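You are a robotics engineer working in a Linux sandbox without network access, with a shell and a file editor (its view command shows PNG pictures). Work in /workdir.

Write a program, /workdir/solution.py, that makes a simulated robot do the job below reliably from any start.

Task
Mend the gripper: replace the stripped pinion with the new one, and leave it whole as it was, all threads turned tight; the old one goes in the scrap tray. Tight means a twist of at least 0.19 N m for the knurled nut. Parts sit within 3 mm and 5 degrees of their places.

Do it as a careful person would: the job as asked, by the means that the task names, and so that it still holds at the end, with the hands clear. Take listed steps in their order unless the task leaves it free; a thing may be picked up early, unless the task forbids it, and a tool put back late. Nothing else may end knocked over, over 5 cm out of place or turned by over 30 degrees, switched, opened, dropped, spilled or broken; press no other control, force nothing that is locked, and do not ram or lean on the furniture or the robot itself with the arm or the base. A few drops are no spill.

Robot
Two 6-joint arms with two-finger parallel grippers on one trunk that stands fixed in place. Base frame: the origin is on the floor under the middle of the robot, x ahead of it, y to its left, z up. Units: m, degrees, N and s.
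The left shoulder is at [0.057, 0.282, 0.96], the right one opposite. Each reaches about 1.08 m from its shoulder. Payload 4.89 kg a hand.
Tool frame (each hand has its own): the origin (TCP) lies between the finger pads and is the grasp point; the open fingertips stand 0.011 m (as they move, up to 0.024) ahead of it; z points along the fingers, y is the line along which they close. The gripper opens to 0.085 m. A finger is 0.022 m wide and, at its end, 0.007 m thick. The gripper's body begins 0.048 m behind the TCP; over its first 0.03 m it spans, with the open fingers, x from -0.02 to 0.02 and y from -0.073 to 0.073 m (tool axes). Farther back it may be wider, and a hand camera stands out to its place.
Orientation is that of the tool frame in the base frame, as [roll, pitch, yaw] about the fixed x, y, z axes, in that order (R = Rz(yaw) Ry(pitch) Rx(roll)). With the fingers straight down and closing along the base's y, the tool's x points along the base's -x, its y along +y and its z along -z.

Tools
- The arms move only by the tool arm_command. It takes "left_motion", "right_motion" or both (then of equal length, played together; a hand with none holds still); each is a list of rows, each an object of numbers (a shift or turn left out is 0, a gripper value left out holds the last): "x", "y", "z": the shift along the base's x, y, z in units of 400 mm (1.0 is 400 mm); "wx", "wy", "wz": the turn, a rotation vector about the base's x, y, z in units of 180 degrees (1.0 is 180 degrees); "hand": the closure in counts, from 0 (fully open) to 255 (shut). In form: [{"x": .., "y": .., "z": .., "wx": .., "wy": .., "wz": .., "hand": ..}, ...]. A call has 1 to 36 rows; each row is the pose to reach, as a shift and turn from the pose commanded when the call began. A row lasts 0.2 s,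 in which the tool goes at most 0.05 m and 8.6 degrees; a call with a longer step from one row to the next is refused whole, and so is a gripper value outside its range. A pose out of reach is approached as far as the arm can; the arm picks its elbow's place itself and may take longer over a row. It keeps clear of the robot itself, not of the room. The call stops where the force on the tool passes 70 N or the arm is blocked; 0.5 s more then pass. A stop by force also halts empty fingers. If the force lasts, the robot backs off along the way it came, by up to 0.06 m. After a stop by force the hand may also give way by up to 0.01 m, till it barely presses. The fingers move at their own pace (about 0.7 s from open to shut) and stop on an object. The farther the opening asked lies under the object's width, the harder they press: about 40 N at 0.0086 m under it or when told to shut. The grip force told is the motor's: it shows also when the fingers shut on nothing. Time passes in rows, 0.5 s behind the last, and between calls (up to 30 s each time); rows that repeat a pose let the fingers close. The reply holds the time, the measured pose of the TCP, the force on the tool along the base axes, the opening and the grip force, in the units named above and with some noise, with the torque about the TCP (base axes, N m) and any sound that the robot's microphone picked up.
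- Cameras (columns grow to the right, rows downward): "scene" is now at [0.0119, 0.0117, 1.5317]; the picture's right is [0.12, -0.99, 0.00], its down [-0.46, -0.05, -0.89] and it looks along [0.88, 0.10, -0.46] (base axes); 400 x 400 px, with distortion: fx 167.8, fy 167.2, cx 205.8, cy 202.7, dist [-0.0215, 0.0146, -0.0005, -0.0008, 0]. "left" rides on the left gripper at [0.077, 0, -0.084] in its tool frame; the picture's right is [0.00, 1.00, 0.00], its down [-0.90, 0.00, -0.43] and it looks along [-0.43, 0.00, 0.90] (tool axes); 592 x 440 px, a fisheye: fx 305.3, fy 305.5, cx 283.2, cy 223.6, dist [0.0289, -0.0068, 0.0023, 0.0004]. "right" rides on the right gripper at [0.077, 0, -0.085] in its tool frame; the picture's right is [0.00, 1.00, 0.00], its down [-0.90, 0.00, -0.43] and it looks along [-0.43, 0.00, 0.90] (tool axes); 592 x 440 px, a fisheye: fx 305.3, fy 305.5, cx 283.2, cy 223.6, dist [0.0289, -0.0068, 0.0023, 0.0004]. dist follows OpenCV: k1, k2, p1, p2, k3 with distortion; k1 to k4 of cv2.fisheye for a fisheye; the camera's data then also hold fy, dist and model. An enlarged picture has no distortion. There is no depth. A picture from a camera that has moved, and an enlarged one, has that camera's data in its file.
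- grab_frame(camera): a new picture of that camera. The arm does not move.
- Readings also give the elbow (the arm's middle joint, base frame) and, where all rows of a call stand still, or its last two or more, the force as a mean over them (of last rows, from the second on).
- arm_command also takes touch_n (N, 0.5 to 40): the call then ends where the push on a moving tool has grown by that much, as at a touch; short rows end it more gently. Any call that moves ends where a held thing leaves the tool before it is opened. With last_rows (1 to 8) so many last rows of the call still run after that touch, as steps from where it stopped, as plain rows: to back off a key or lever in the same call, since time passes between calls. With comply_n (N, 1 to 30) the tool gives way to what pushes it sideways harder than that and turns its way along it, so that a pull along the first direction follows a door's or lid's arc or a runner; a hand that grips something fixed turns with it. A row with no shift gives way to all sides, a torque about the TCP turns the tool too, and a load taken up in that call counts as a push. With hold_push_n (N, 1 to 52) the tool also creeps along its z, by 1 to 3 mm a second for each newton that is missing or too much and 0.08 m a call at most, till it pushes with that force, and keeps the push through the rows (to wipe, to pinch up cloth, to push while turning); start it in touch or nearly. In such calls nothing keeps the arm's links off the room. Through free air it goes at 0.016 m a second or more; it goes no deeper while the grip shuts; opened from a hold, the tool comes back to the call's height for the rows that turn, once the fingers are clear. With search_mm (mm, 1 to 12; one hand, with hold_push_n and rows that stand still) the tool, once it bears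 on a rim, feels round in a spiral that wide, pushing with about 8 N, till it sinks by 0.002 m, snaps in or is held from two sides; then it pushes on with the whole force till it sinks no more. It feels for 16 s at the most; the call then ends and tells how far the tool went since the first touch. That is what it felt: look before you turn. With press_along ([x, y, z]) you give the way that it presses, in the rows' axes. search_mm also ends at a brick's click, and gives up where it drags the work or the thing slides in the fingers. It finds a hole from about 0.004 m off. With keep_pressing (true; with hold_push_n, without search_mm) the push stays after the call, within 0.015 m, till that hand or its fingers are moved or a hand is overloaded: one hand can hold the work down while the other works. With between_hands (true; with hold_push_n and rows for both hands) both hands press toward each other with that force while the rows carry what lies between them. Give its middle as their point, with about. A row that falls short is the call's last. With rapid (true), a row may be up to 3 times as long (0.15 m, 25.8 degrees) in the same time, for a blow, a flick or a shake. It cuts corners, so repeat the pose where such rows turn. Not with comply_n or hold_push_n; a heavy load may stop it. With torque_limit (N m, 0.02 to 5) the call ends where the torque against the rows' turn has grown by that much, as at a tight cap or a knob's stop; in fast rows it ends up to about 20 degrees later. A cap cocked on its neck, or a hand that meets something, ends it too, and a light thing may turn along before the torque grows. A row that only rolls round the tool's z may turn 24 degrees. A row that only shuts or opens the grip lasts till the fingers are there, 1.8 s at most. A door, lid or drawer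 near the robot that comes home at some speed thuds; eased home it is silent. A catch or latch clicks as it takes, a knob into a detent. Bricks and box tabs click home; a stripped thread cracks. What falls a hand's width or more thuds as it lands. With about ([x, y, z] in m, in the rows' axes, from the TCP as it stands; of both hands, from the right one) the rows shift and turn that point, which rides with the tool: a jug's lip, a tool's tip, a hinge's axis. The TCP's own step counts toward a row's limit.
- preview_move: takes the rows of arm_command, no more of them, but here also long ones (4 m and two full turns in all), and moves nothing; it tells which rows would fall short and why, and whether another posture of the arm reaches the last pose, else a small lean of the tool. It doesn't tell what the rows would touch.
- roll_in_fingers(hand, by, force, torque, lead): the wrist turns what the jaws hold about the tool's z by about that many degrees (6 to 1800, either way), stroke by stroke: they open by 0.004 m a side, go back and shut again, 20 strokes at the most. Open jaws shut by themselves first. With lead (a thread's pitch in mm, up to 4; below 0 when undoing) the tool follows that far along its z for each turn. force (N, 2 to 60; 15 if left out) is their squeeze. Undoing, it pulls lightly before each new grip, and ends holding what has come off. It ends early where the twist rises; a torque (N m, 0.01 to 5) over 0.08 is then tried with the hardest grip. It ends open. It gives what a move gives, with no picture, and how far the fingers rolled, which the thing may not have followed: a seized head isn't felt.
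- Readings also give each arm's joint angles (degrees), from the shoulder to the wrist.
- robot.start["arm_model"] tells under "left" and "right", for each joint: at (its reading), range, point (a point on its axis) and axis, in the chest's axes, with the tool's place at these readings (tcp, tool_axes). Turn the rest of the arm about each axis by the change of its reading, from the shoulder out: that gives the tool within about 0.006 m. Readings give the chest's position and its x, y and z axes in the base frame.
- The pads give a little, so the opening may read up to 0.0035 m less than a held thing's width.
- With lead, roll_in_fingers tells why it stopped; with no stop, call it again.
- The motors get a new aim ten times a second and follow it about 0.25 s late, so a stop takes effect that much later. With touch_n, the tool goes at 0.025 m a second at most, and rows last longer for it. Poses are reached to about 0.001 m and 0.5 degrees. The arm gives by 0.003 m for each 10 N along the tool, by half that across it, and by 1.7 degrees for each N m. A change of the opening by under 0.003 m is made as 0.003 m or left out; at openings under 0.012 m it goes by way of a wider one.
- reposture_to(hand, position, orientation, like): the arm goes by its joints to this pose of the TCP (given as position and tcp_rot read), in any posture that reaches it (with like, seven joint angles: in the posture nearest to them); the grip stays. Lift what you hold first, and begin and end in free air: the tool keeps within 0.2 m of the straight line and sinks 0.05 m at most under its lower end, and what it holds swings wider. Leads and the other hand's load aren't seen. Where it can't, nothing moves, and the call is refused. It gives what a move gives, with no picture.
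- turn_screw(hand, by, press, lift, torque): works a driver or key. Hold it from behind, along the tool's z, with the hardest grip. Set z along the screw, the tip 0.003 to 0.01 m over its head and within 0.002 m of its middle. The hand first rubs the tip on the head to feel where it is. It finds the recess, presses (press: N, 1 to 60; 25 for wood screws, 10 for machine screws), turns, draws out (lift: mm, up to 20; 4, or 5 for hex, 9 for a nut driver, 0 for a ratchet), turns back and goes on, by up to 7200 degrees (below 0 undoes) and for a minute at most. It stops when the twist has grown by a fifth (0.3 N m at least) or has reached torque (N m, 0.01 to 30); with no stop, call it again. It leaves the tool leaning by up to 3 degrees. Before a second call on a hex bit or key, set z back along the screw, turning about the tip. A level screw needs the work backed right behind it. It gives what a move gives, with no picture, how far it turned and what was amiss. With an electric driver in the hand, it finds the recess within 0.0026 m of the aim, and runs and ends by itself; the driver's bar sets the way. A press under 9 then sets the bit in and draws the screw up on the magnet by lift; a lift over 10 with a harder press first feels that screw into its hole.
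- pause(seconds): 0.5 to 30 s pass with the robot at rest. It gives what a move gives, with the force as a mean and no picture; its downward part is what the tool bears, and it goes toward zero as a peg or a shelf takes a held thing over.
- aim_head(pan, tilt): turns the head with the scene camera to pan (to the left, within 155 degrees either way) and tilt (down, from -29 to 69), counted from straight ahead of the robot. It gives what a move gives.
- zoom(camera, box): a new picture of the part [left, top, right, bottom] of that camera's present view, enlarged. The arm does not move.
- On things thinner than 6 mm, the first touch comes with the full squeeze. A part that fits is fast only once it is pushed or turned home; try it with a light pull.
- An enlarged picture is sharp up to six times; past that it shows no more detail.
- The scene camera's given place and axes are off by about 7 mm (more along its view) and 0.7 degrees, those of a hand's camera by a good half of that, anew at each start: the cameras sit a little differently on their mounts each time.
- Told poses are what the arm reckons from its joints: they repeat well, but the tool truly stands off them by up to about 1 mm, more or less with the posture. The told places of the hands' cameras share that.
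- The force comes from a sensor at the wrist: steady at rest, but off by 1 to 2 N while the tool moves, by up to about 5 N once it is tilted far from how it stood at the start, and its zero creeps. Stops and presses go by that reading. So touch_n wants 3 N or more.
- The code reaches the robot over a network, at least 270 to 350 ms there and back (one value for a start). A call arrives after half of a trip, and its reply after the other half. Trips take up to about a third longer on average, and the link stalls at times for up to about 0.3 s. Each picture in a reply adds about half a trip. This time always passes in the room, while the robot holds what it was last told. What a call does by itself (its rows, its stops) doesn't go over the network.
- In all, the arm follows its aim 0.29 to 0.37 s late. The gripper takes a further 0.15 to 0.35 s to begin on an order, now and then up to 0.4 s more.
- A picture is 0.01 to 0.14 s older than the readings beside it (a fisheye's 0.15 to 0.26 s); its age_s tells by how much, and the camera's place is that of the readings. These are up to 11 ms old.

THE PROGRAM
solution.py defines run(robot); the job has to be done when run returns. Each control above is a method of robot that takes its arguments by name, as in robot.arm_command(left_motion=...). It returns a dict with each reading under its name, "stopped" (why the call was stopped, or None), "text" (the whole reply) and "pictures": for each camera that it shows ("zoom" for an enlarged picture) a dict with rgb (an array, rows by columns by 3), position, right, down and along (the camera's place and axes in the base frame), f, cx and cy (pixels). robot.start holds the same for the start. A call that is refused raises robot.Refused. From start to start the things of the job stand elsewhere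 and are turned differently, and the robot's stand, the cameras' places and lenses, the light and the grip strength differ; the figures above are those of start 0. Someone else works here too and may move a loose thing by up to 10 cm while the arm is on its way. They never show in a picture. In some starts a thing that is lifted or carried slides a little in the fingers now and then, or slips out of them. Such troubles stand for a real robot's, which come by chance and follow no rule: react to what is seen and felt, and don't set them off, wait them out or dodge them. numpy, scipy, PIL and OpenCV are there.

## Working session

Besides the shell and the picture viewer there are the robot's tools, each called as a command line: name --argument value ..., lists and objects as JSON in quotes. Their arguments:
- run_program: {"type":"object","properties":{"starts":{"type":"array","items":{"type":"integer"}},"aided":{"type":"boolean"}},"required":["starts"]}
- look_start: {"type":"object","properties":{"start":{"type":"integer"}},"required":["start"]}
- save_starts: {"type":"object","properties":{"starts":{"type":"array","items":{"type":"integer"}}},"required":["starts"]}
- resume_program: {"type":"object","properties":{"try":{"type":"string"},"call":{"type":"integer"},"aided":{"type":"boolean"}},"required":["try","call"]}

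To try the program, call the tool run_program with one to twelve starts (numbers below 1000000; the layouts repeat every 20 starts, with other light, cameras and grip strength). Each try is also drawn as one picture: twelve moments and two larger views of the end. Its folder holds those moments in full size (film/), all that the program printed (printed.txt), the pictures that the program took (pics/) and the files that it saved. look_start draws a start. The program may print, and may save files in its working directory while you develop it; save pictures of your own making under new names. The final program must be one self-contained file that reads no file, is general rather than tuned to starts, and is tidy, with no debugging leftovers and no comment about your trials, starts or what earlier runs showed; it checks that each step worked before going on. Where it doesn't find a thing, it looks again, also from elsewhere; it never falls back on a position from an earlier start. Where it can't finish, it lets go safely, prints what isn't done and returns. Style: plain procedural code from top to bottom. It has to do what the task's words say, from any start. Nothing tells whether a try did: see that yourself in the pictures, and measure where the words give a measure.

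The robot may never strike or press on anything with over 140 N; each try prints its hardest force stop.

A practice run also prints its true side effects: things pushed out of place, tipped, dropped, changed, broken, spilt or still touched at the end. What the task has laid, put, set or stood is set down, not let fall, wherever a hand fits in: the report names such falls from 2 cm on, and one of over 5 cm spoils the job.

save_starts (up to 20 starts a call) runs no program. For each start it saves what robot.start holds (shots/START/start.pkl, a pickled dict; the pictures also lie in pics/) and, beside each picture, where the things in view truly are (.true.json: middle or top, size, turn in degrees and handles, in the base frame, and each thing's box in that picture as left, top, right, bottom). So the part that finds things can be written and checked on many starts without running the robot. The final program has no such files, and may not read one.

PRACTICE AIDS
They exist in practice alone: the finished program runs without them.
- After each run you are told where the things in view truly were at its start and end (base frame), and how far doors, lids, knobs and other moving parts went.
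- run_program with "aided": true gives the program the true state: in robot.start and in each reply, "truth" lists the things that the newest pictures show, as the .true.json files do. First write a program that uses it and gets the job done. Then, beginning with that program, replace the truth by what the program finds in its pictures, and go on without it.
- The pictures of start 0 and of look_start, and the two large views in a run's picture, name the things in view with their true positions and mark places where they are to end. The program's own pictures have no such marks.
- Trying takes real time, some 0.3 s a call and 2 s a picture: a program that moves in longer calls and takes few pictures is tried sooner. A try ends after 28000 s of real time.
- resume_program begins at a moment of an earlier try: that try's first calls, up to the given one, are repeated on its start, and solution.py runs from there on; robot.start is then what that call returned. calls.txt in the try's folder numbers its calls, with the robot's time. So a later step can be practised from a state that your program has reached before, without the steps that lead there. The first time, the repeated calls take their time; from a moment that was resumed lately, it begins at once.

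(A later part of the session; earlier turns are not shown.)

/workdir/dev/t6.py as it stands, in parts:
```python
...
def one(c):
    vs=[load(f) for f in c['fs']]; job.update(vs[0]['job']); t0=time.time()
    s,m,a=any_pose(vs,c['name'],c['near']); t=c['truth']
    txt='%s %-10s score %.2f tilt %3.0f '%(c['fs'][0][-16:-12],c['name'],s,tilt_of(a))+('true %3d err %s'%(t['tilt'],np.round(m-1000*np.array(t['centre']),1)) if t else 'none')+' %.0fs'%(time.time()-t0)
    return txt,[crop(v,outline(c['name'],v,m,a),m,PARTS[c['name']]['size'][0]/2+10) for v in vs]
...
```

View /tmp/m1.png

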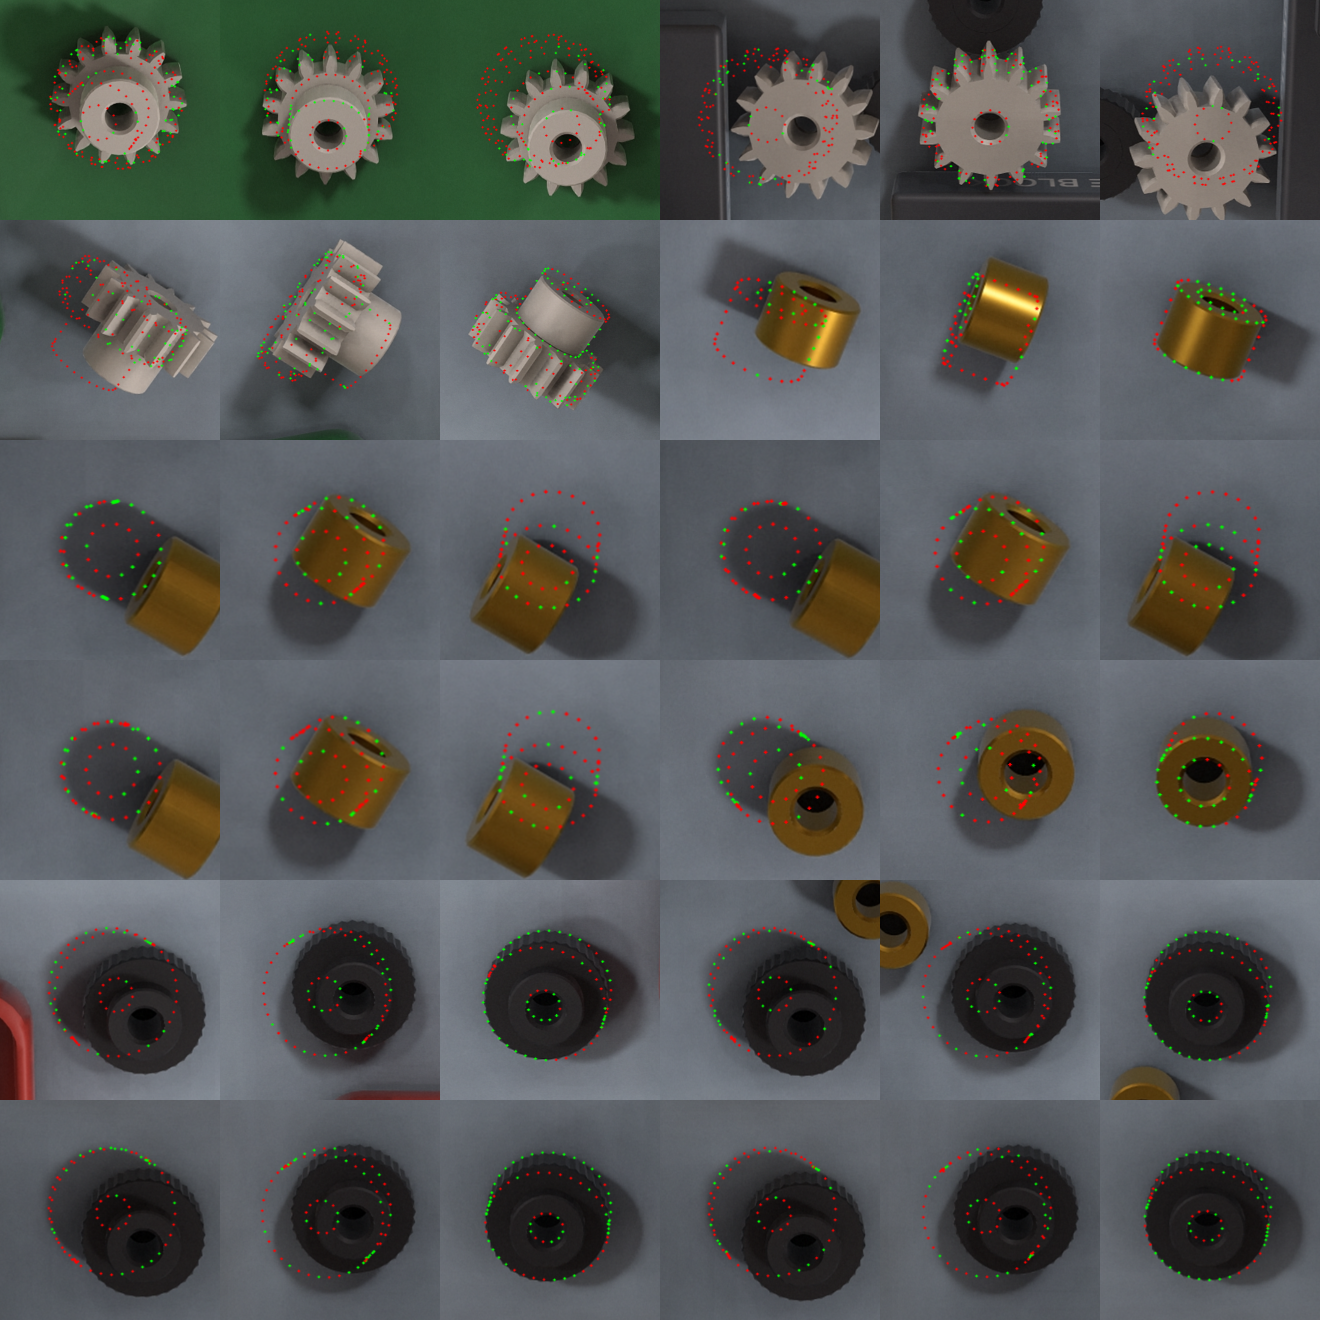

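```bash
cd /workdir; sed -i "s/vs=\[load(f) for f in c\['fs'\]\]; job.update(vs\[0\]\['job'\]);/vs=[load(f) for f in c['fs']]; job.update(vs[0]['job']); vs=[mounted(v,job['mount']) for v in vs];/" dev/t6.py; OMP_NUM_THREADS=1 python3 dev/t6.py 016_start110
```

```text
v004 new pinion score 0.34 tilt   0 true   0 err [-0.8 -0.1  1.3] 10s
v011 new pinion score 0.31 tilt 172 true 170 err [ 0.5 -0.3  0.1] 10s
v018 new pinion score 0.19 tilt  90 true  90 err [ 0.2 -0.4  0.7] 11s
v021 new pinion score 0.17 tilt  93 none 11s
v024 new pinion score 0.12 tilt  95 none 11s
v027 new pinion score 0.15 tilt 109 none 10s
v043 new pinion score 0.15 tilt  95 none 11s
v065 collar     score 0.44 tilt  90 true  90 err [-0.2 -0.3 -0. ] 1s
v072 collar     score 0.45 tilt  90 true  90 err [-0.3 -0.3 -0.4] 1s
v079 collar     score 0.44 tilt  92 true  90 err [-0.2 -0.1  0.4] 1s
v086 collar     score 0.44 tilt  90 true  90 err [-0.3 -0.7  0.4] 1s
v093 collar     score 0.57 tilt   1 true 180 err [ 0.2  0.3 -0.2] 1s
v100 near nut   score 0.38 tilt   6 true 180 err [ 0.4 -0.1 -4.8] 3s
v107 near nut   score 0.40 tilt   5 true 180 err [-0.2  0.1 -5. ] 3s
v115 near nut   score 0.41 tilt   0 true 180 err [ 0.7 -0.7 -5.2] 3s
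v123 near nut   score 0.41 tilt   2 true 180 err [-0.   0.3 -4.8] 3s
v131 near nut   score 0.41 tilt   1 none 3s
v139 near nut   score 0.40 tilt   3 true 180 err [-0.   0.3 -5.2] 3s
v157 old pinion score 0.22 tilt   0 true   0 err [ 0.2 -0.9  1.1] 11s
v160 old pinion score 0.09 tilt  23 none 11s
v163 old pinion score 0.19 tilt  91 none 11s
v166 old pinion score 0.10 tilt  90 none 10s
v177 old pinion score 0.09 tilt  24 none 11s
v180 old pinion score 0.20 tilt  92 none 10s
v183 old pinion score 0.11 tilt  90 none 11s
v206 far nut    score 0.38 tilt   4 true 180 err [-0.5 -0.1 -4.2] 3s
```

View /tmp/m1.png

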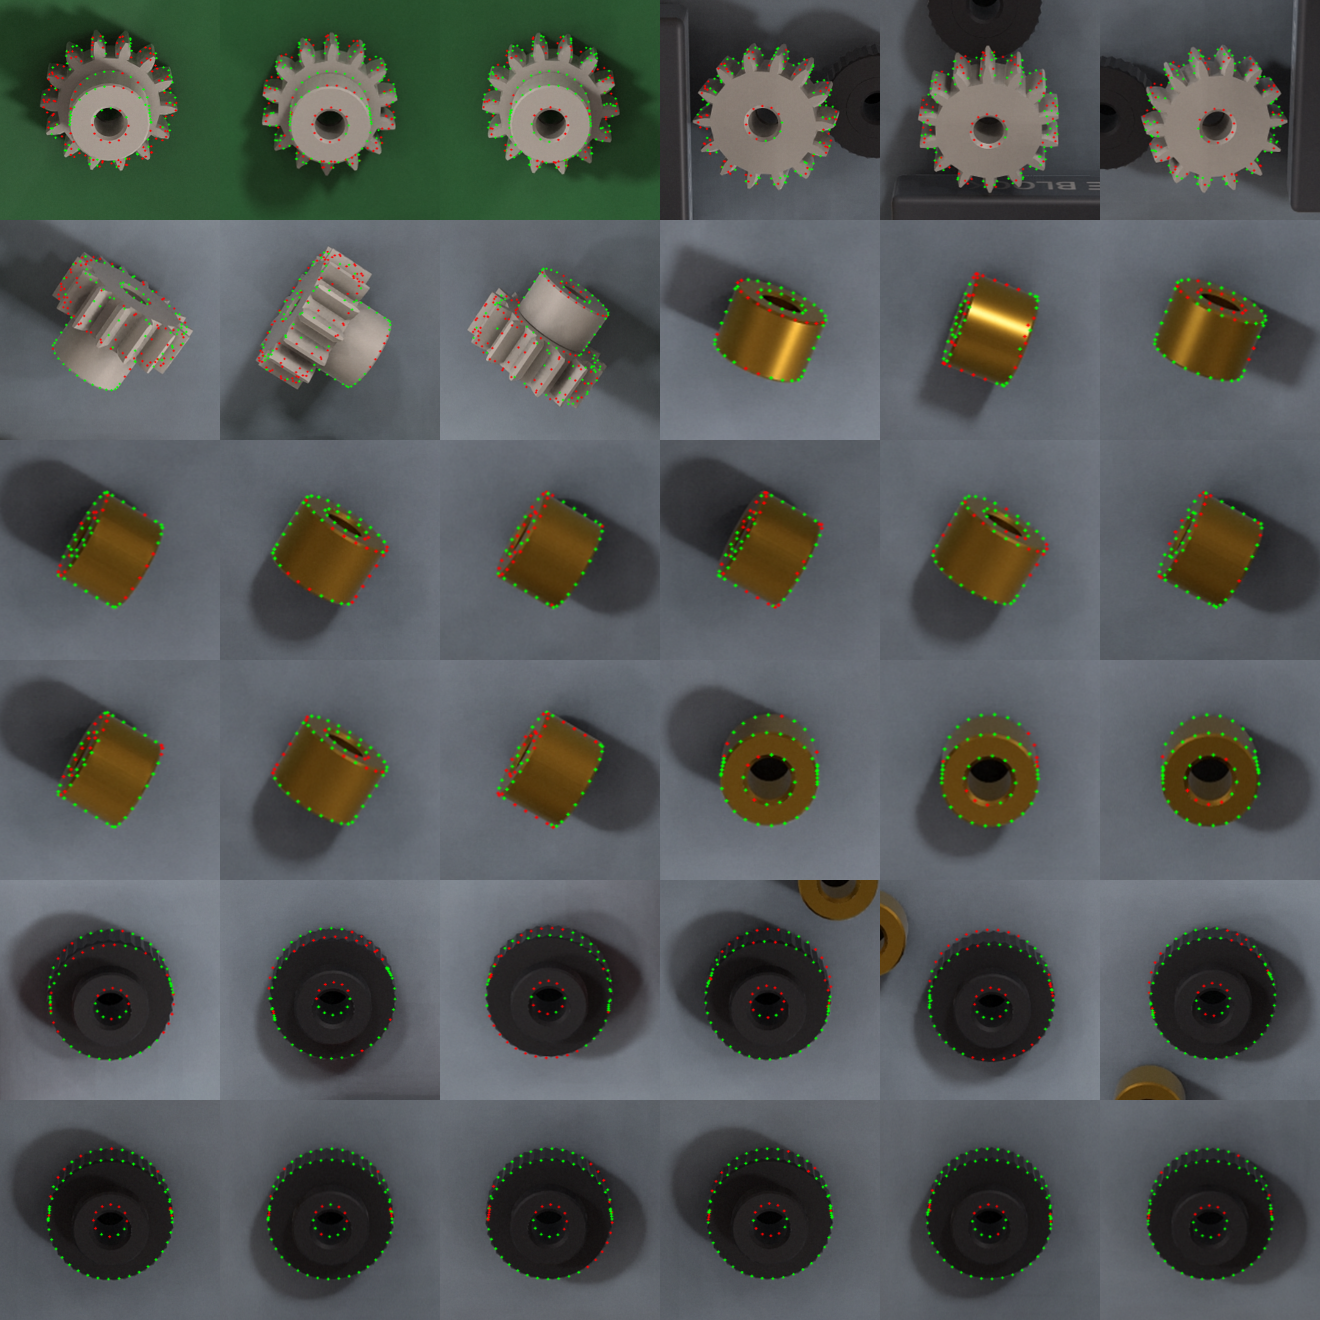

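```bash
cd /workdir/dev/src; wc -l *; cat 1_head.py 2_*.py
```

```text
   83 1_head.py
   54 2_shapes.py
  190 3_vision.py
  142 4_motion.py
  175 5_seeing.py
  372 6_handling.py
  109 7_nuts.py
  141 8_job.py
 1266 total
"""Mend the model gripper: take it apart, swap the stripped pinion for the spare and build it up again.

Lengths are in mm and angles in degrees. A pose is a place and a matrix whose columns are its axes.
The hand's pose is that of the point between its fingertips, with z pointing back along the fingers.
A part's pose is that of the middle of its underside.
"""
import cv2
import numpy as np
from scipy.ndimage import gaussian_filter, maximum_filter
from scipy.spatial.transform import Rotation

UP = np.array([0.0, 0.0, 1.0])
LEVEL = np.eye(3)
FLIP = np.diag([-1.0, 1.0, -1.0])
FINGERTIP = 23.6
CAMERA_PLACE = np.array([-77.0, 0.0, 108.1])
CAMERA_AXES = np.array([[0.0, 1.0, 0.0], [0.9026, 0.0, 0.4305], [0.4305, 0.0, -0.9026]])
TABLE = 740.0   # the table's usual height; it is measured by touch
CLEAR = 135.0   # fingertips this far above the table pass over the model, with any part in them
STROKE = 336.0  # one sweep of the wrist
ARC = 12.0      # how far a deep grip on a nut can turn either way between the flanges
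TIGHT = 0.19    # N m

job = {}


class Mishap(Exception):
    """A step went wrong in a way that another attempt may put right."""


# ---------------------------------------------------------------- geometry

def turn(vector):
    return Rotation.from_rotvec(vector, degrees=True).as_matrix()


def rz(angle):
    return turn([0, 0, angle])


def ry(angle):
    return turn([0, angle, 0])


def yaw_of(axes):
    return np.degrees(np.arctan2(axes[1, 0] - axes[0, 1], axes[0, 0] + axes[1, 1]))


def tilt_of(axes):
    return np.degrees(np.arccos(np.clip(axes[2, 2], -1, 1)))


def wrap(angle, period=360):
    return (angle + period / 2) % period - period / 2


def grid(xs, ys, z=0.0):
    x, y = np.meshgrid(xs, ys, indexing="ij")
    return np.stack([x, y, np.full(x.shape, float(z))], axis=-1)


def ring(radius, z, x=0.0, wall=False, count=40):
    """Edge samples of a level circle. A sample is a point, the edge's direction and the way it faces."""
    angles = np.linspace(0, 2 * np.pi, count, endpoint=False)
    out = np.c_[np.cos(angles), np.sin(angles), 0 * angles]
    return np.stack([radius * out + [x, 0, z], np.cross(UP, out), out if wall else 0 * out + UP], axis=1)


def line(start, end, count, facing=UP):
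    way = np.subtract(end, start)
    share = (np.arange(count)[:, None] + 0.5) / count
    return np.stack([start + share * way, 0 * share + way / np.linalg.norm(way), 0 * share + facing], axis=1)


def put(edges, place, axes=LEVEL):
    moved = edges @ axes.T
    moved[:, 0] += place
    return moved


def around(pieces, times):
    return np.concatenate([put(piece, 0, rz(360 * k / times)) for k in range(times) for piece in pieces])


# ---------------------------------------------------------------- the model gripper's parts

NUT = np.concatenate([ring(12.25, 14), ring(12.16, 5.75, wall=True), ring(3.3, 13.8, count=16)])
COLLAR = np.concatenate([ring(7.47, 9.85), ring(7.47, 0, wall=True), ring(4.0, 10.2, count=20)])
TEETH = around([line((12.2, s * 1.75, 9.8), (15.2, s * 1.2, 9.2), 3, (0.9, 0, 0.45)) for s in (-1, 1)]
               + [line((13, s * 1.72, 0.6), (15.4, s * 0.7, 0.6), 2, (1, 0, -0.2)) for s in (-1, 1)], 14)
PINION = np.concatenate([ring(8.95, 20.85), ring(4.0, 21, count=20), ring(9, 10, wall=True), TEETH])
PLATE = around([ring(3.8, 6, count=7), line((-24.5, 16, 13.1), (24.5, 16, 13.1), 16),
                line((-24.5, 13.55, 13.1), (24.5, 13.55, 13.1), 16), line((27, 16, 6), (52, 16, 6), 8),
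                line((27, -16, 6), (52, -16, 6), 8), line((51.9, -16, 0.7), (51.9, 16, 0.7), 12, (1, 0, 0)),
                line((-52, 16, 0.7), (52, 16, 0.7), 30, (0, 1, 0))], 2)
BRACKET = np.concatenate([PLATE, around([ring(3.8, 6, 41, count=16), line((51.9, -16, 6), (51.9, 16, 6), 12)], 2)])
WHOLE = np.concatenate([put(PLATE, 77 * UP), around([put(NUT, (41, 0, 83))], 2)])
BLOCK = around([line((55.05, -62, 16.5), (55.05, 62, 16.5), 24), line((-52, 65.3, 16.5), (52, 65.3, 16.5), 20),
                line((30.3, -58, 51.3), (30.3, 58, 51.3), 16), line((-28, 61.8, 51.3), (28, 61.8, 51.3), 10),
                line((24.4, -26, 54.9), (24.4, 34, 54.9), 20), ring(2.95, 82, count=7)], 2)
POSTS = around([ring(7.04, 77.1, 41)], 2)

# Boxes that the block fills, each as its lowest and its highest corner; the other half is the same, turned round.
HALF_BLOCK = np.array([[(0, -65, 0), (55, 65, 17)], [(0, -62, 42), (30, 62, 52)], [(30, -12, 0), (52, 12, 24)],
                       [(34, -7, 0), (48, 7, 77)], [(38, -3, 77), (44, 3, 92)], [(-10, 39, 52), (8, 50, 112)]], float)
BLOCK_BOXES = np.concatenate([HALF_BLOCK, np.sort(HALF_BLOCK * [-1, -1, 1], axis=1)])

# seat: the part's place on the block. peg: the height at which it comes free. grip: the fingertips' height on it.
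PARTS = {
    "near nut": dict(shape=NUT, seat=(-41, 0, 83), peg=91.5, size=(25, 25, 14), width=24.6, grip=5.5, colour="black"),
    "far nut": dict(shape=NUT, seat=(41, 0, 83), peg=91.5, size=(25, 25, 14), width=24.6, grip=5.5, colour="black"),
    "bracket": dict(shape=BRACKET, seat=(0, 0, 77), peg=91.5, size=(104, 32, 13), width=31.8, grip=2.5, colour="gold"),
    "collar": dict(shape=COLLAR, seat=(0, 0, 65.8), peg=83, size=(15, 15, 10), width=14.4, grip=2.5, colour="gold"),
    "old pinion": dict(shape=PINION, seat=(0, 0, 44.7), peg=83, size=(31, 31, 21), width=17.3, grip=13, colour="brown"),
    "new pinion": dict(shape=PINION, seat=(0, 0, 44.7), peg=83, size=(31, 31, 21), width=17.3, grip=13, colour="ivory"),
}
# The round parts as stacks of drums, each with radius, bottom and top, and their bores' radii.
DRUMS = {"nut": ([(12.25, 5.75, 14), (7, 0, 5.75)], 3.3), "collar": ([(7.47, 0, 10)], 4),
         "pinion": ([(13, 0, 10), (9, 10, 21)], 4)}
GEAR = around([line((12.2, s * 1.75, z), (15.2, s * 1.1, z), 2) for s in (-1, 1) for z in (0.4, 9.6)]
              + [line((15.4, s * 0.9, 1), (15.4, s * 0.9, 9), 2) for s in (-1, 1)], 14)
PARKING = {"near nut": (-94, -45), "far nut": (-94, 5), "collar": (-94, 52), "bracket": (-75, 100),
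           "old pinion": (-94, -45), "new pinion": (-94, -45)}
TOOTH = 360 / 14
RACK_TOP = 55
THREAD_START = 89

# Tones relative to the table's, as middle and spread of log red/green, log blue/green and log brightness.
COLOURS = {
    "table": ((0, 0, -0.15), (0.11, 0.13, 0.55)),
    "black": ((0.1, -0.03, -1.25), (0.2, 0.2, 0.45)),
    "gold": ((0.4, -1.15, -0.5), (0.25, 0.45, 0.8)),
    "brown": ((0.4, -0.55, -0.7), (0.18, 0.22, 0.7)),
    "ivory": ((0.11, -0.13, 0.15), (0.1, 0.11, 0.45)),
    "red": ((1.15, -0.2, -0.6), (0.45, 0.3, 0.8)),
    "green": ((-0.6, -0.55, -0.7), (0.35, 0.3, 0.8)),
}
```

```bash
cd /workdir/dev/src; cat 3_*.py
```

```text
# ---------------------------------------------------------------- pictures

def mounted(view, mount):
    """The view as seen by a hand camera that is shifted, turned and scaled by mount from its drawing."""
    return dict(view, eye=view["tip"] + view["hand"] @ (CAMERA_PLACE + mount[:3]),
                axes=turn(mount[3:6]) @ CAMERA_AXES @ view["hand"].T, f=view["told f"] * (1 + mount[6] / 100))


def pixels(view, points):
    local = (points - view["eye"]) @ view["axes"].T
    return local[..., :2] / np.maximum(local[..., 2:], 1) * view["f"] + view["centre"]


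def on_plane(view, pixel, point, normal=UP):
    way = np.append((pixel - view["centre"]) / view["f"], 1) @ view["axes"]
    return view["eye"] + way * ((point - view["eye"]) @ normal) / (way @ normal)


def sample(image, spots):
    return cv2.remap(image, spots.astype(np.float32), None, cv2.INTER_LINEAR)


def blurred(view):
    if "blurred" not in view["cache"]:
        view["cache"]["blurred"] = cv2.GaussianBlur(view["rgb"].astype(np.float32), (0, 0), 1.4)
    return view["cache"]["blurred"]


def grain(view, sigma):
    """Directions of the picture's edges as doubled-angle vectors, of length near 1 on any clear edge."""
    if sigma not in view["cache"]:
        image = blurred(view)
        gx, gy = cv2.Sobel(image, -1, 1, 0, scale=0.125), cv2.Sobel(image, -1, 0, 1, scale=0.125)
        field = np.dstack([(gx * gx - gy * gy).sum(2), 2 * (gx * gy).sum(2)])
        power = (gx * gx + gy * gy).sum(2)
        noise = 4 * np.median(power) + 0.5 + image.mean(2) / 30
        field /= (np.sqrt(power * cv2.dilate(power, np.ones((5, 5)))) + noise)[..., None]
        view["cache"][sigma] = cv2.GaussianBlur(field, (0, 0), sigma)
    return view["cache"][sigma]


def behind_hand(view, points):
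    """Which points the fingers, or the part that they hold, hide from the hand's camera."""
    x, y, z = ((points - view["tip"]) @ view["hand"]).T
    shrink = CAMERA_PLACE[2] / (CAMERA_PLACE[2] - np.minimum(z, 0))
    x, y = CAMERA_PLACE[0] + (x - CAMERA_PLACE[0]) * shrink, np.abs(y) * shrink
    fingers = (z < 0) & (x > -12) & (y > view["width"] / 2 - 0.5) & (y < view["width"] / 2 + 14 + np.clip(x, 0, 30))
    return fingers | (z < -20) & (x > -view["load"][0]) & (y < view["load"][1])


def trace(view, edges):
    """Where edge samples fall in a picture: pixels, normals, which of them can be seen, and pixels per mm."""
    spots, ahead = pixels(view, np.array([edges[:, 0], edges[:, 0] + 0.1 * edges[:, 1]]))
    normals = (ahead - spots) @ [[0, 1], [-1, 0]]
    normals /= np.linalg.norm(normals, axis=1, keepdims=True) + 1e-9
    sight = view["eye"] - edges[:, 0]
    distance = np.linalg.norm(sight, axis=1)
    inside = ((spots > 4) & (spots < np.array(view["rgb"].shape[1::-1]) - 5)).all(1)
    seen = inside & ((edges[:, 2] * sight).sum(1) > 0.15 * distance) & ~behind_hand(view, edges[:, 0])
    return spots, normals, seen, view["f"] / np.median(distance)


def agreement(view, edges, shifts, blur):
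    """How well the picture's edges run along a shape's, for each of some shifts in pixels."""
    spots, normals, seen, scale = trace(view, edges)
    if seen.sum() < 8:
        return np.zeros(len(shifts))
    field = sample(grain(view, max(round(blur * scale), 1)), shifts[:, None] + spots[seen])
    x, y = normals[seen].T
    return field.reshape(len(shifts), -1) @ np.c_[x * x - y * y, 2 * x * y].ravel().astype(np.float32) / seen.sum()


def slide(view, edges, radius):
    """Slide a shape's outline over the picture; returns the best score and the shift in pixels."""
    step = np.clip(radius / 16, 0.3, 1.2)
    steps = np.arange(-radius, radius + step / 2, step) * trace(view, edges)[3]
    shifts = grid(steps, steps)[..., :2].reshape(-1, 2)
    scores = agreement(view, edges, shifts, 0.6 * step)
    return scores.max(), shifts[scores.argmax()]


def match(view, edges, reach):
    """The picture's edge across each sample: its pixel, the normal in mm per pixel, a weight, and the share that agree."""
    spots, normals, seen, scale = trace(view, edges)
    span = max(int(reach * scale), 3)
    steps = np.arange(-span - 2, span + 3)
    colours = sample(blurred(view), spots[:, None] + steps[:, None] * normals[:, None])
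    before, after = colours[:, :-2], colours[:, 2:]
    strength = np.linalg.norm(after - before, axis=2) / np.sqrt((after + before).mean(2) / 50 + 0.4)
    a, b, c = strength[:, :-2], strength[:, 1:-1], strength[:, 2:]
    merit = ((b >= a) & (b >= c)) * np.minimum(b, 8) * (1 - 0.7 * np.abs(steps[2:-2]) / span)
    best = np.arange(len(spots)), merit.argmax(1)
    offsets = (steps[2:-2] + np.clip(0.5 * (a - c) / np.minimum(a - 2 * b + c, -1e-6), -1, 1))[best]
    weights = seen * (merit[best] > 0) * np.clip((b[best] - 0.7) / 2, 0, 1)
    agree = ((weights > 0.2) & (np.abs(offsets) < max(0.25 * scale, 1.2))).sum() / max(seen.sum(), 20)
    return spots + offsets[:, None] * normals, normals / scale, weights, agree


def misses(pairs, found):
    return np.concatenate([((pixels(view, edges[:, 0]) - spots) * normals).sum(1)
                           for (view, edges), (spots, normals, _, _) in zip(pairs, found)])


def fit(scene, start, spread):
    """Robustly fit the unknowns of scene(unknowns) -> [(view, edges)]; returns them and the share of edges that agree."""
    unknowns, spread = np.array(start, float), np.array(spread, float)
    for reach in (1.2, 0.8, 0.5, 0.5):
        found = [match(view, edges, reach) for view, edges in scene(unknowns)]
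        weights = np.concatenate([entry[2] for entry in found]) ** 2
        errors = misses(scene(unknowns), found)
        slopes = np.array([misses(scene(unknowns + 0.01 * nudge), found) - errors for nudge in np.diag(spread)]) * 100
        step = np.zeros(len(spread))
        for _ in range(8):
            weighted = slopes * weights / ((reach / 4) ** 2 + (errors + step @ slopes) ** 2)
            step = -np.linalg.solve(weighted @ slopes.T + np.eye(len(spread)), weighted @ errors + (unknowns - start) / spread)
        unknowns = unknowns + step * spread
    return unknowns, np.mean([match(view, edges, 0.5)[3] for view, edges in scene(unknowns)])


def spot(view, shape, poses, radius):
    """The best of several guessed poses, each slid in its own level by up to radius; returns score, place and axes."""
    results = []
    for place, axes in poses:
        edges = put(shape, place, axes)
        score, shift = slide(view, edges, radius)
        middle = edges[:, 0].mean(0)
        results.append((score, place + on_plane(view, pixels(view, middle) + shift, middle, axes[:, 2]) - middle, axes))
    return max(results, key=lambda result: result[0])


def locate(view, shape, poses, radius, tilt=0.0001):
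    """Spot a shape and fit its pose, with about tilt degrees of freedom round its y; returns place, axes and quality."""
    _, place, axes = spot(view, shape, poses, radius)

    def pose(x):
        return place + axes @ [x[0], x[1], 0], axes @ ry(x[2]) @ rz(x[3])

    unknowns, quality = fit(lambda x: [(view, put(shape, *pose(x)))], np.zeros(4), [1, 1, tilt, 1])
    return (*pose(unknowns), quality)



def outline(name, view, middle, axes):
    """The edges of a part in any attitude, as far as the part itself doesn't hide them from the view."""
    place = middle - PARTS[name]["size"][2] / 2 * axes[:, 2]
    if name == "bracket":
        return put(BRACKET[::2], place, axes)
    drums, bore = DRUMS[name.split()[-1]]
    sight = (view["eye"] - middle) @ axes / np.linalg.norm(view["eye"] - middle)
    side = np.cross(UP, sight) / np.hypot(*sight[:2])
    edges = [ring(bore, z, count=12) for z in (0, PARTS[name]["size"][2])] + [GEAR] * ("pinion" in name)
    for radius, bottom, top in drums["pinion" in name:]:
        edges += [ring(radius, z, count=int(3 * radius)) for z in (bottom, top)]
        edges += [line(out * side + bottom * UP, out * side + top * UP, 5) for out in (-radius, radius)]
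    edges = np.concatenate(edges)
    x, y, z = (edges[:, None, 0] + np.arange(1, 25, 1.5)[:, None] * sight).T
    hidden = sum((np.hypot(x, y) < radius - 0.1) & (z > bottom + 0.4) & (z < top - 0.4) for radius, bottom, top in drums)
    edges[:, 2] = np.outer(~hidden.any(0), sight)
    return put(edges, place, axes)


def best_poses(views, name, poses, step, count):
    """Shift each guessed pose of a part through space to suit all views; returns score, middle and axes, the best first."""
    steps = step * np.arange(-count, count + 1)
    offsets = np.concatenate([grid(steps, steps, 2 * z).reshape(-1, 3) for z in steps])
    results = []
    for middle, axes in poses:
        scores = sum(agreement(view, outline(name, view, middle, axes), pixels(view, middle + offsets) - pixels(view, middle),
                               0.6 * step) for view in views) / len(views)
        results.append((scores.max(), middle + offsets[scores.argmax()], axes))
    return sorted(results, key=lambda result: -result[0])


def any_pose(views, name, near):
    """The pose of a part that may lie in any attitude with its middle near a point; returns score, middle and axes."""
    if name == "bracket":
        attitudes = [rz(yaw) @ ry(pitch) @ turn([bank, 0, 0])
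                     for yaw in range(-90, 90, 5) for pitch in range(-45, 46, 15) for bank in (-30, 0, 30)]
    else:
        attitudes = [rz(yaw) @ ry(tilt) @ rz(spin) for tilt in range(0, 91 if name == "collar" else 181, 15)
                     for yaw in np.arange(0, 360, 15 / max(np.sin(np.radians(tilt)), 0.01))
                     for spin in np.arange(0, TOOTH, 9 if "pinion" in name else 99)]
    results = best_poses(views, name, [(near, axes) for axes in attitudes], 1.4, 6)
    nudges = np.r_[[0 * UP], LEVEL, -LEVEL]
    for keep, size, step in ((30, 5, 0.8), (12, 3, 0.5), (6, 1.5, 0.4)):
        results = [best_poses(views, name, [(middle, axes @ turn(size * nudge)) for nudge in nudges], step, 2)[0]
                   for _, middle, axes in results[:keep]]
        results.sort(key=lambda result: -result[0])
    return results[0]
```

```bash
cd /workdir/dev/src; cat 4_*.py 5_*.py
```

```text
# ---------------------------------------------------------------- moving the working hand

def reading(name):
    return np.array(job["reply"][job["hand"] + "_" + name])


def measured_pose():
    axes = Rotation.from_euler("xyz", reading("tcp_rot"), degrees=True).as_matrix() @ FLIP
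    return 1000 * reading("position") - FINGERTIP * axes[:, 2], axes


def opening():
    return 1000 * float(reading("grip_width"))


def wrist_angle():
    """The last joint's angle, signed so that it grows as the hand turns anticlockwise seen from above."""
    return job["side"] * reading("joint angles")[6]


def call(control, **arguments):
    try:
        return getattr(job["robot"], control)(**arguments)
    except job["robot"].Refused as refusal:
        raise Mishap(f"the robot refused a call ({refusal})") from refusal


def use_hand(side):
    job["side"], job["hand"] = side, "left" if side > 0 else "right"
    job["tip"], job["axes"] = measured_pose()


def play(rows, **limits):
    """Run rows of (fingertip place, turn since the call began, opening); returns whether one of the limits ended them."""
    motion = []
    for tip, spin, width in rows:
        axes = turn(spin) @ job["axes"]
        shift = tip - job["tip"] + FINGERTIP * (axes[:, 2] - job["axes"][:, 2])
        row = dict(zip(("x", "y", "z", "wx", "wy", "wz"), np.r_[shift / 400, spin / 180].tolist()))
        if width is not None:
            row["hand"] = int(np.clip(round((87.2 - width) / 0.3466), 0, 255))
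        motion.append(row)
    job["reply"] = call("arm_command", **{job["hand"] + "_motion": motion}, **limits)
    stopped = job["reply"]["stopped"]
    short = np.linalg.norm(measured_pose()[0] - tip) > 8
    job["tip"], job["axes"] = measured_pose() if stopped or short else (tip, axes)
    if job["held"] and (opening() < job["width"] - 3 or "left the tool" in (stopped or "")):
        name = let_go()
        raise Mishap(f"the {name} slipped out of the fingers")
    if stopped and not limits or short and not stopped:
        raise Mishap(stopped or "the arm fell short of its aim")
    return bool(stopped)


def shares(count, hold):
    count = int(np.clip(np.ceil(count), 1, 32))
    return [k / count for k in range(1, count + 1)] + [1.0] * hold


def roll(angle, rise=0.0, before=None, after=None, step=23.5, hold=0, **limits):
    """Turn the hand anticlockwise about its own axis, with the fingers set to an opening before and after."""
    axis = job["axes"][:, 2]
    rows = [(job["tip"] + share * rise * axis, share * angle * axis, None) for share in shares(abs(angle) / step, hold)]
    if before is not None:
        rows.insert(0, (job["tip"], 0 * axis, before))
    if after is not None:
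        rows.append((*rows[-1][:2], after))
    return play(rows, **limits)


def move(tip, axes=None, width=None, step=40, hold=0, **limits):
    """Move the fingertips in a straight line, turning the hand the way that keeps the wrist within its range."""
    spin = np.zeros(3)
    if axes is not None:
        heading = wrist_angle() - job["side"] * reading("joint angles")[0]
        swing = yaw_of(axes) - heading - wrap(yaw_of(job["axes"]) - heading)
        if abs(swing) > 110:
            roll(swing)
        spin = Rotation.from_matrix(axes @ job["axes"].T).as_rotvec(degrees=True)
    way = tip - job["tip"]
    count = max(np.linalg.norm(way) / step, np.linalg.norm(spin) / 8)
    return play([(job["tip"] + share * way, share * spin, width) for share in shares(count, hold)], **limits)


def set_fingers(width, hold=0):
    play([(job["tip"], np.zeros(3), width)] * (1 + hold))


def from_shoulder(place):
    return np.array([place[0] - 60, place[1] - 420 * job["side"], place[2] - 960])


def bearing(place):
    x, y, _ = from_shoulder(place)
    return np.degrees(np.arctan2(y, x))


def reaches(tip, axes):
    """Whether the arm takes this pose with its elbow still a little bent."""
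    wrist = from_shoulder(tip + (FINGERTIP + 242) * axes[:, 2])
    angle = np.arctan2(wrist[1], wrist[0]) + job["side"] * np.arcsin(134 / np.hypot(*wrist[:2]))
    ahead = np.array([np.cos(angle), np.sin(angle), 0])
    link = np.cross(axes[:, 2], np.cross(UP, ahead))
    wrist = wrist + 100 * link / np.linalg.norm(link)
    return (wrist @ ahead) ** 2 + wrist[2] ** 2 < 425 ** 2 + 392 ** 2 + 2 * 425 * 392 * np.cos(np.radians(14))


def leaning(tip, axes):
    """The axes, leant towards the shoulder by as little as lets the arm reach tip."""
    pivot = rz(bearing(tip))[:, 1]
    for lean in np.arange(0, 45, 0.5):
        if reaches(tip, turn(-lean * pivot) @ axes):
            return turn(-lean * pivot) @ axes
    raise Mishap("a place is out of reach")


def at_height(place, height):
    return np.array([place[0], place[1], job["table"] + height])


def rise():
    if job["tip"][2] < job["table"] + CLEAR - 1:
        tip = at_height(job["tip"], CLEAR)
        move(tip, None if reaches(tip, job["axes"]) else leaning(tip, job["axes"]), step=30)
    if tilt_of(job["axes"]) > 20:
        move(job["tip"], leaning(job["tip"], rz(yaw_of(job["axes"]))))


def travel(tip, axes, width=None):
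    """Go to a pose by way of a height at which the hand and its load clear the model, and come to rest there."""
    rise()
    if tip[2] < job["table"] + CLEAR - 1:
        above = at_height(tip, CLEAR)
        move(above, leaning(above, axes), width)
    move(tip, leaning(tip, axes), width, hold=1)


def step_aside():
    rise()
    move(np.array([450.0, 480.0 * job["side"], job["table"] + 340]), LEVEL, hold=1)


# ---------------------------------------------------------------- finding things

def zoom(camera, middle, half):
    left, top = int(middle[0] - half), int(middle[1] - half)
    box = [left, top, left + int(2 * half), top + int(2 * half)]
    picture = call("zoom", camera=camera, box=box)["pictures"]["zoom"]
    tip, axes = measured_pose()
    return {"rgb": picture["rgb"], "cache": {}, "told f": picture["f"], "f": picture["f"],
            "centre": np.array([picture["cx"], picture["cy"]]), "eye": 1000 * np.array(picture["position"]),
            "axes": np.array([picture["right"], picture["down"], picture["along"]]),
            "tip": tip, "hand": axes, "width": opening(),
            "load": np.array(PARTS[job["held"]]["size"]) / 2 + 3 if job["held"] else (0, 0)}


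def look(point, radius):
    """An enlarged picture, from the working hand's camera, of what lies within about radius of a point."""
    tip, axes = measured_pose()
    sight = CAMERA_AXES @ ((point - tip) @ axes - CAMERA_PLACE - job["mount"][:3])
    aside = np.hypot(*sight[:2]) + 1e-6
    camera = job["robot"].start["pictures"][job["hand"]]
    size = np.array(camera["rgb"].shape[1::-1])
    middle = [camera["cx"], camera["cy"]] + camera["f"] * np.arctan2(aside, sight[2]) * sight[:2] / aside
    half = np.clip(camera["f"] * radius / np.linalg.norm(sight), 49, size.min() / 2 - 1)
    return mounted(zoom(job["hand"], np.clip(middle, half, size - half), half), job["mount"])


def tones(view, points):
    """Log red/green, log blue/green and log brightness where a grid of points falls in the picture; nan where unseen."""
    rgb = sample(blurred(view), pixels(view, points))
    hidden = (rgb.sum(2) == 0) | behind_hand(view, points.reshape(-1, 3)).reshape(points.shape[:2])
    logs = np.log(np.dstack([rgb, rgb.mean(2)]) + 6)
    return np.where(hidden[..., None], np.nan, logs[..., [0, 2, 3]] - logs[..., [1]] * [1, 1, 0])


def likeness(view, points, colour):
    """How well the picture shows a colour at a grid of points: 1 at best, 0.5 at the edge of its range."""
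    middle, spread = COLOURS[colour]
    distance = (((tones(view, points) - job["table tone"] - middle) / spread) ** 2).sum(2)
    return np.nan_to_num(1 / (1 + distance ** 2 / 2))


def on_model(points):
    place, axes = job["model"]
    return place + np.asarray(points, float) @ axes.T


def part_box(name, place):
    half = np.array(PARTS[name]["size"]) * [0.5, 0.5, 0]
    return np.array([place - half, place + half + PARTS[name]["size"][2] * UP])


def model_boxes(without=None):
    fitted = [part_box(name, PARTS[name]["seat"]) for name in job["fitted"] if name != without]
    return np.array([*BLOCK_BOXES, *fitted])


def model_shape(view, place, axes, extra=()):
    """The model's edges as it is built up now, less those that it hides from this view."""
    edges = [BLOCK, *extra] + [put(NUT, PARTS[name]["seat"]) for name in job["fitted"] if "nut" in name]
    edges = np.concatenate(edges if "bracket" in job["fitted"] else edges + [POSTS])
    eye = (view["eye"] - place) @ axes
    crossings = (model_boxes()[:, :, None] - edges[:, 0]) / (eye - edges[:, 0] + 1e-9)
    enter, leave = crossings.min(1).max(2), crossings.max(1).min(2)
    return edges[~((enter < leave) & (enter * np.linalg.norm(eye) > 2)).any(0)]


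def scan_for_model(view, places, yaws, radius):
    """The likeliest rough poses of the model near some places, the best first, each as score, place and axes."""
    extra = [put(PLATE, 77 * UP)] if "bracket" in job["fitted"] else []
    results = [spot(view, model_shape(view, place, LEVEL, extra)[::2], [(place, rz(yaw)) for yaw in yaws], radius)
               for place in places]
    return sorted(results, key=lambda result: -result[0])


def head_guesses():
    """Rough places of the model, as the head's camera sees it from one direction after another."""
    camera = job["robot"].start["pictures"]["scene"]
    for pan, tilt in ((0, 42), (0, 47), (20, 42), (-20, 42)):
        call("aim_head", pan=pan, tilt=tilt)
        view = zoom("scene", (camera["cx"], camera["cy"]), 0.37 * camera["f"])
        middle = on_plane(view, np.array(view["rgb"].shape[1::-1]) / 2, job["table"] * UP)
        places = middle + grid(np.arange(-200, 151, 50), np.arange(-250, 251, 50)).reshape(-1, 3)
        for score, place, axes in scan_for_model(view, places, (-15, 0, 15), 28):
            red, blue, _ = tones(view, place + grid((-10, 0, 10), (-8, 0, 8), 83) @ axes.T).mean((0, 1))
            if score > 0.2 and red > 0.1 and blue < -0.5:
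                yield place
                break


def see_model(view, place, axes, radius):
    """Fit the model near a pose and, if it is there, remember that pose."""
    poses = [(place, axes @ rz(yaw)) for yaw in (-2, -1, 0, 1, 2)]
    place, axes, quality = locate(view, model_shape(view, place, axes), poses, radius)
    if quality > 0.5:
        job["model"] = place, axes
    return quality > 0.5


def overview(place):
    travel(at_height(place, 230) - [50, 0, 0], LEVEL)
    return look(at_height(place, 40), 1000)


def view_model(tip_on_model, yaw, tilt=LEVEL):
    """Hover over a point of the model, turned by yaw against it, and measure afresh where the model stands."""
    for attempt in range(3):
        travel(at_height(on_model(tip_on_model), CLEAR), job["model"][1] @ rz(yaw) @ tilt)
        if see_model(look(on_model(50 * UP), 85), *job["model"], 5 + 10 * attempt):
            return
        place, axes = job["model"]
        places = place + grid(np.arange(-120, 121, 40), np.arange(-120, 121, 40)).reshape(-1, 3)
        score, place, axes = scan_for_model(overview(place), places, yaw_of(axes) + np.arange(-30, 31, 5), 22)[0]
        if score > 0.2:
            job["model"] = place, axes
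    raise Mishap("the model can't be made out")


def hand_points(width):
    """Points on the undersides of the fingers, their linkage, the gripper's body and its camera."""
    finger = [grid(np.linspace(-reach, reach, 5), width / 2 + np.linspace(0, out, count), z)
              for reach, out, count, z in ((11, 7, 2, 0), (11, 13, 3, 6), (14, 15, 4, 30), (18, 35, 6, 40))]
    body = [grid(np.linspace(-20, 20, 7), np.linspace(0, 73, 12), 70),
            grid(np.linspace(-100, 38, 20), np.linspace(0, 30, 5), 92)]
    half = np.concatenate([points.reshape(-1, 3) for points in finger + body])
    return np.concatenate([half, half * [1, -1, 1]])


def clearance(tip, axes, width, name):
    """The hand's least distance from the model and from the loose parts other than the named one."""
    points = tip + hand_points(width) @ axes.T
    groups = [(*job["model"], model_boxes(name))]
    groups += [(*pose, part_box(other, 0 * UP)[None]) for other, pose in job["loose"].items() if other != name]
    gaps = []
    for place, frame, boxes in groups:
        local = ((points - place) @ frame)[:, None]
        outside = np.maximum(boxes[:, 0] - local, local - boxes[:, 1])
        gaps.append((np.linalg.norm(np.maximum(outside, 0), axis=2) + np.minimum(outside.max(2), 0)).min())
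    return min(gaps)


def free_spots(view, colour, size, wish, height=0):
    """Places on a surface of one colour with room for a footprint (or a disc) of some size, the nearest to wish first."""
    points = on_model(grid(np.arange(-220, 160, 2), np.arange(-330, 331, 2), height))
    free = cv2.medianBlur((likeness(view, points, colour) > 0.3).astype(np.uint8), 5)
    for place, _ in job["loose"].values():
        free[np.linalg.norm(points - place, axis=2) < 17] = 0
    outline = cv2.MORPH_ELLIPSE if size[0] == size[1] else cv2.MORPH_RECT
    footprint = cv2.getStructuringElement(outline, (int(size[1] / 2) | 1, int(size[0] / 2) | 1))
    places = points[cv2.erode(free, footprint, borderValue=0) > 0]
    return places[np.argsort(np.linalg.norm(places - wish, axis=1))]


def patches(views, name, near):
    """Points on the table or on the model where most views show a patch of the part's colour and size, the likeliest first."""
    length, width, height = PARTS[name]["size"]
    layers = np.array([grid(np.arange(-220, 78, 2), np.arange(-330, 331, 2), z) for z in height / 2 + np.arange(0, 91, 10)])
    merit = np.zeros(layers.shape[:3], np.float32)
    for k, layer in enumerate(layers):
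        like = np.median([likeness(view, on_model(layer), PARTS[name]["colour"]) for view in views], axis=0)
        merit[k] = gaussian_filter(like, (length + width) / 16) - 1.5 * gaussian_filter(like, (length + width) / 4)
    merit[1:] *= (np.abs(layers[1:, ..., :2]) < np.array([45, 55]) + length / 2).all(3)
    peaks = (merit == maximum_filter(merit, (7, 11, 11))) & (merit > 0.06)
    points = on_model(layers[peaks])
    order = np.argsort(np.linalg.norm((points - near)[:, :2], axis=1) / 1000 - merit[peaks])
    return [point for point in points[order] if not taken(name, point)]


def lies_in(view, place, tray_colour):
    return likeness(view, at_height(place, 4) + ring(22, 0)[None, :, 0], tray_colour).mean() > 0.25


def floor_under(view, place):
    """The height of what a part stands on: a tray's floor or the table."""
    return 4 if lies_in(view, place, "red") or lies_in(view, place, "green") else 0
```

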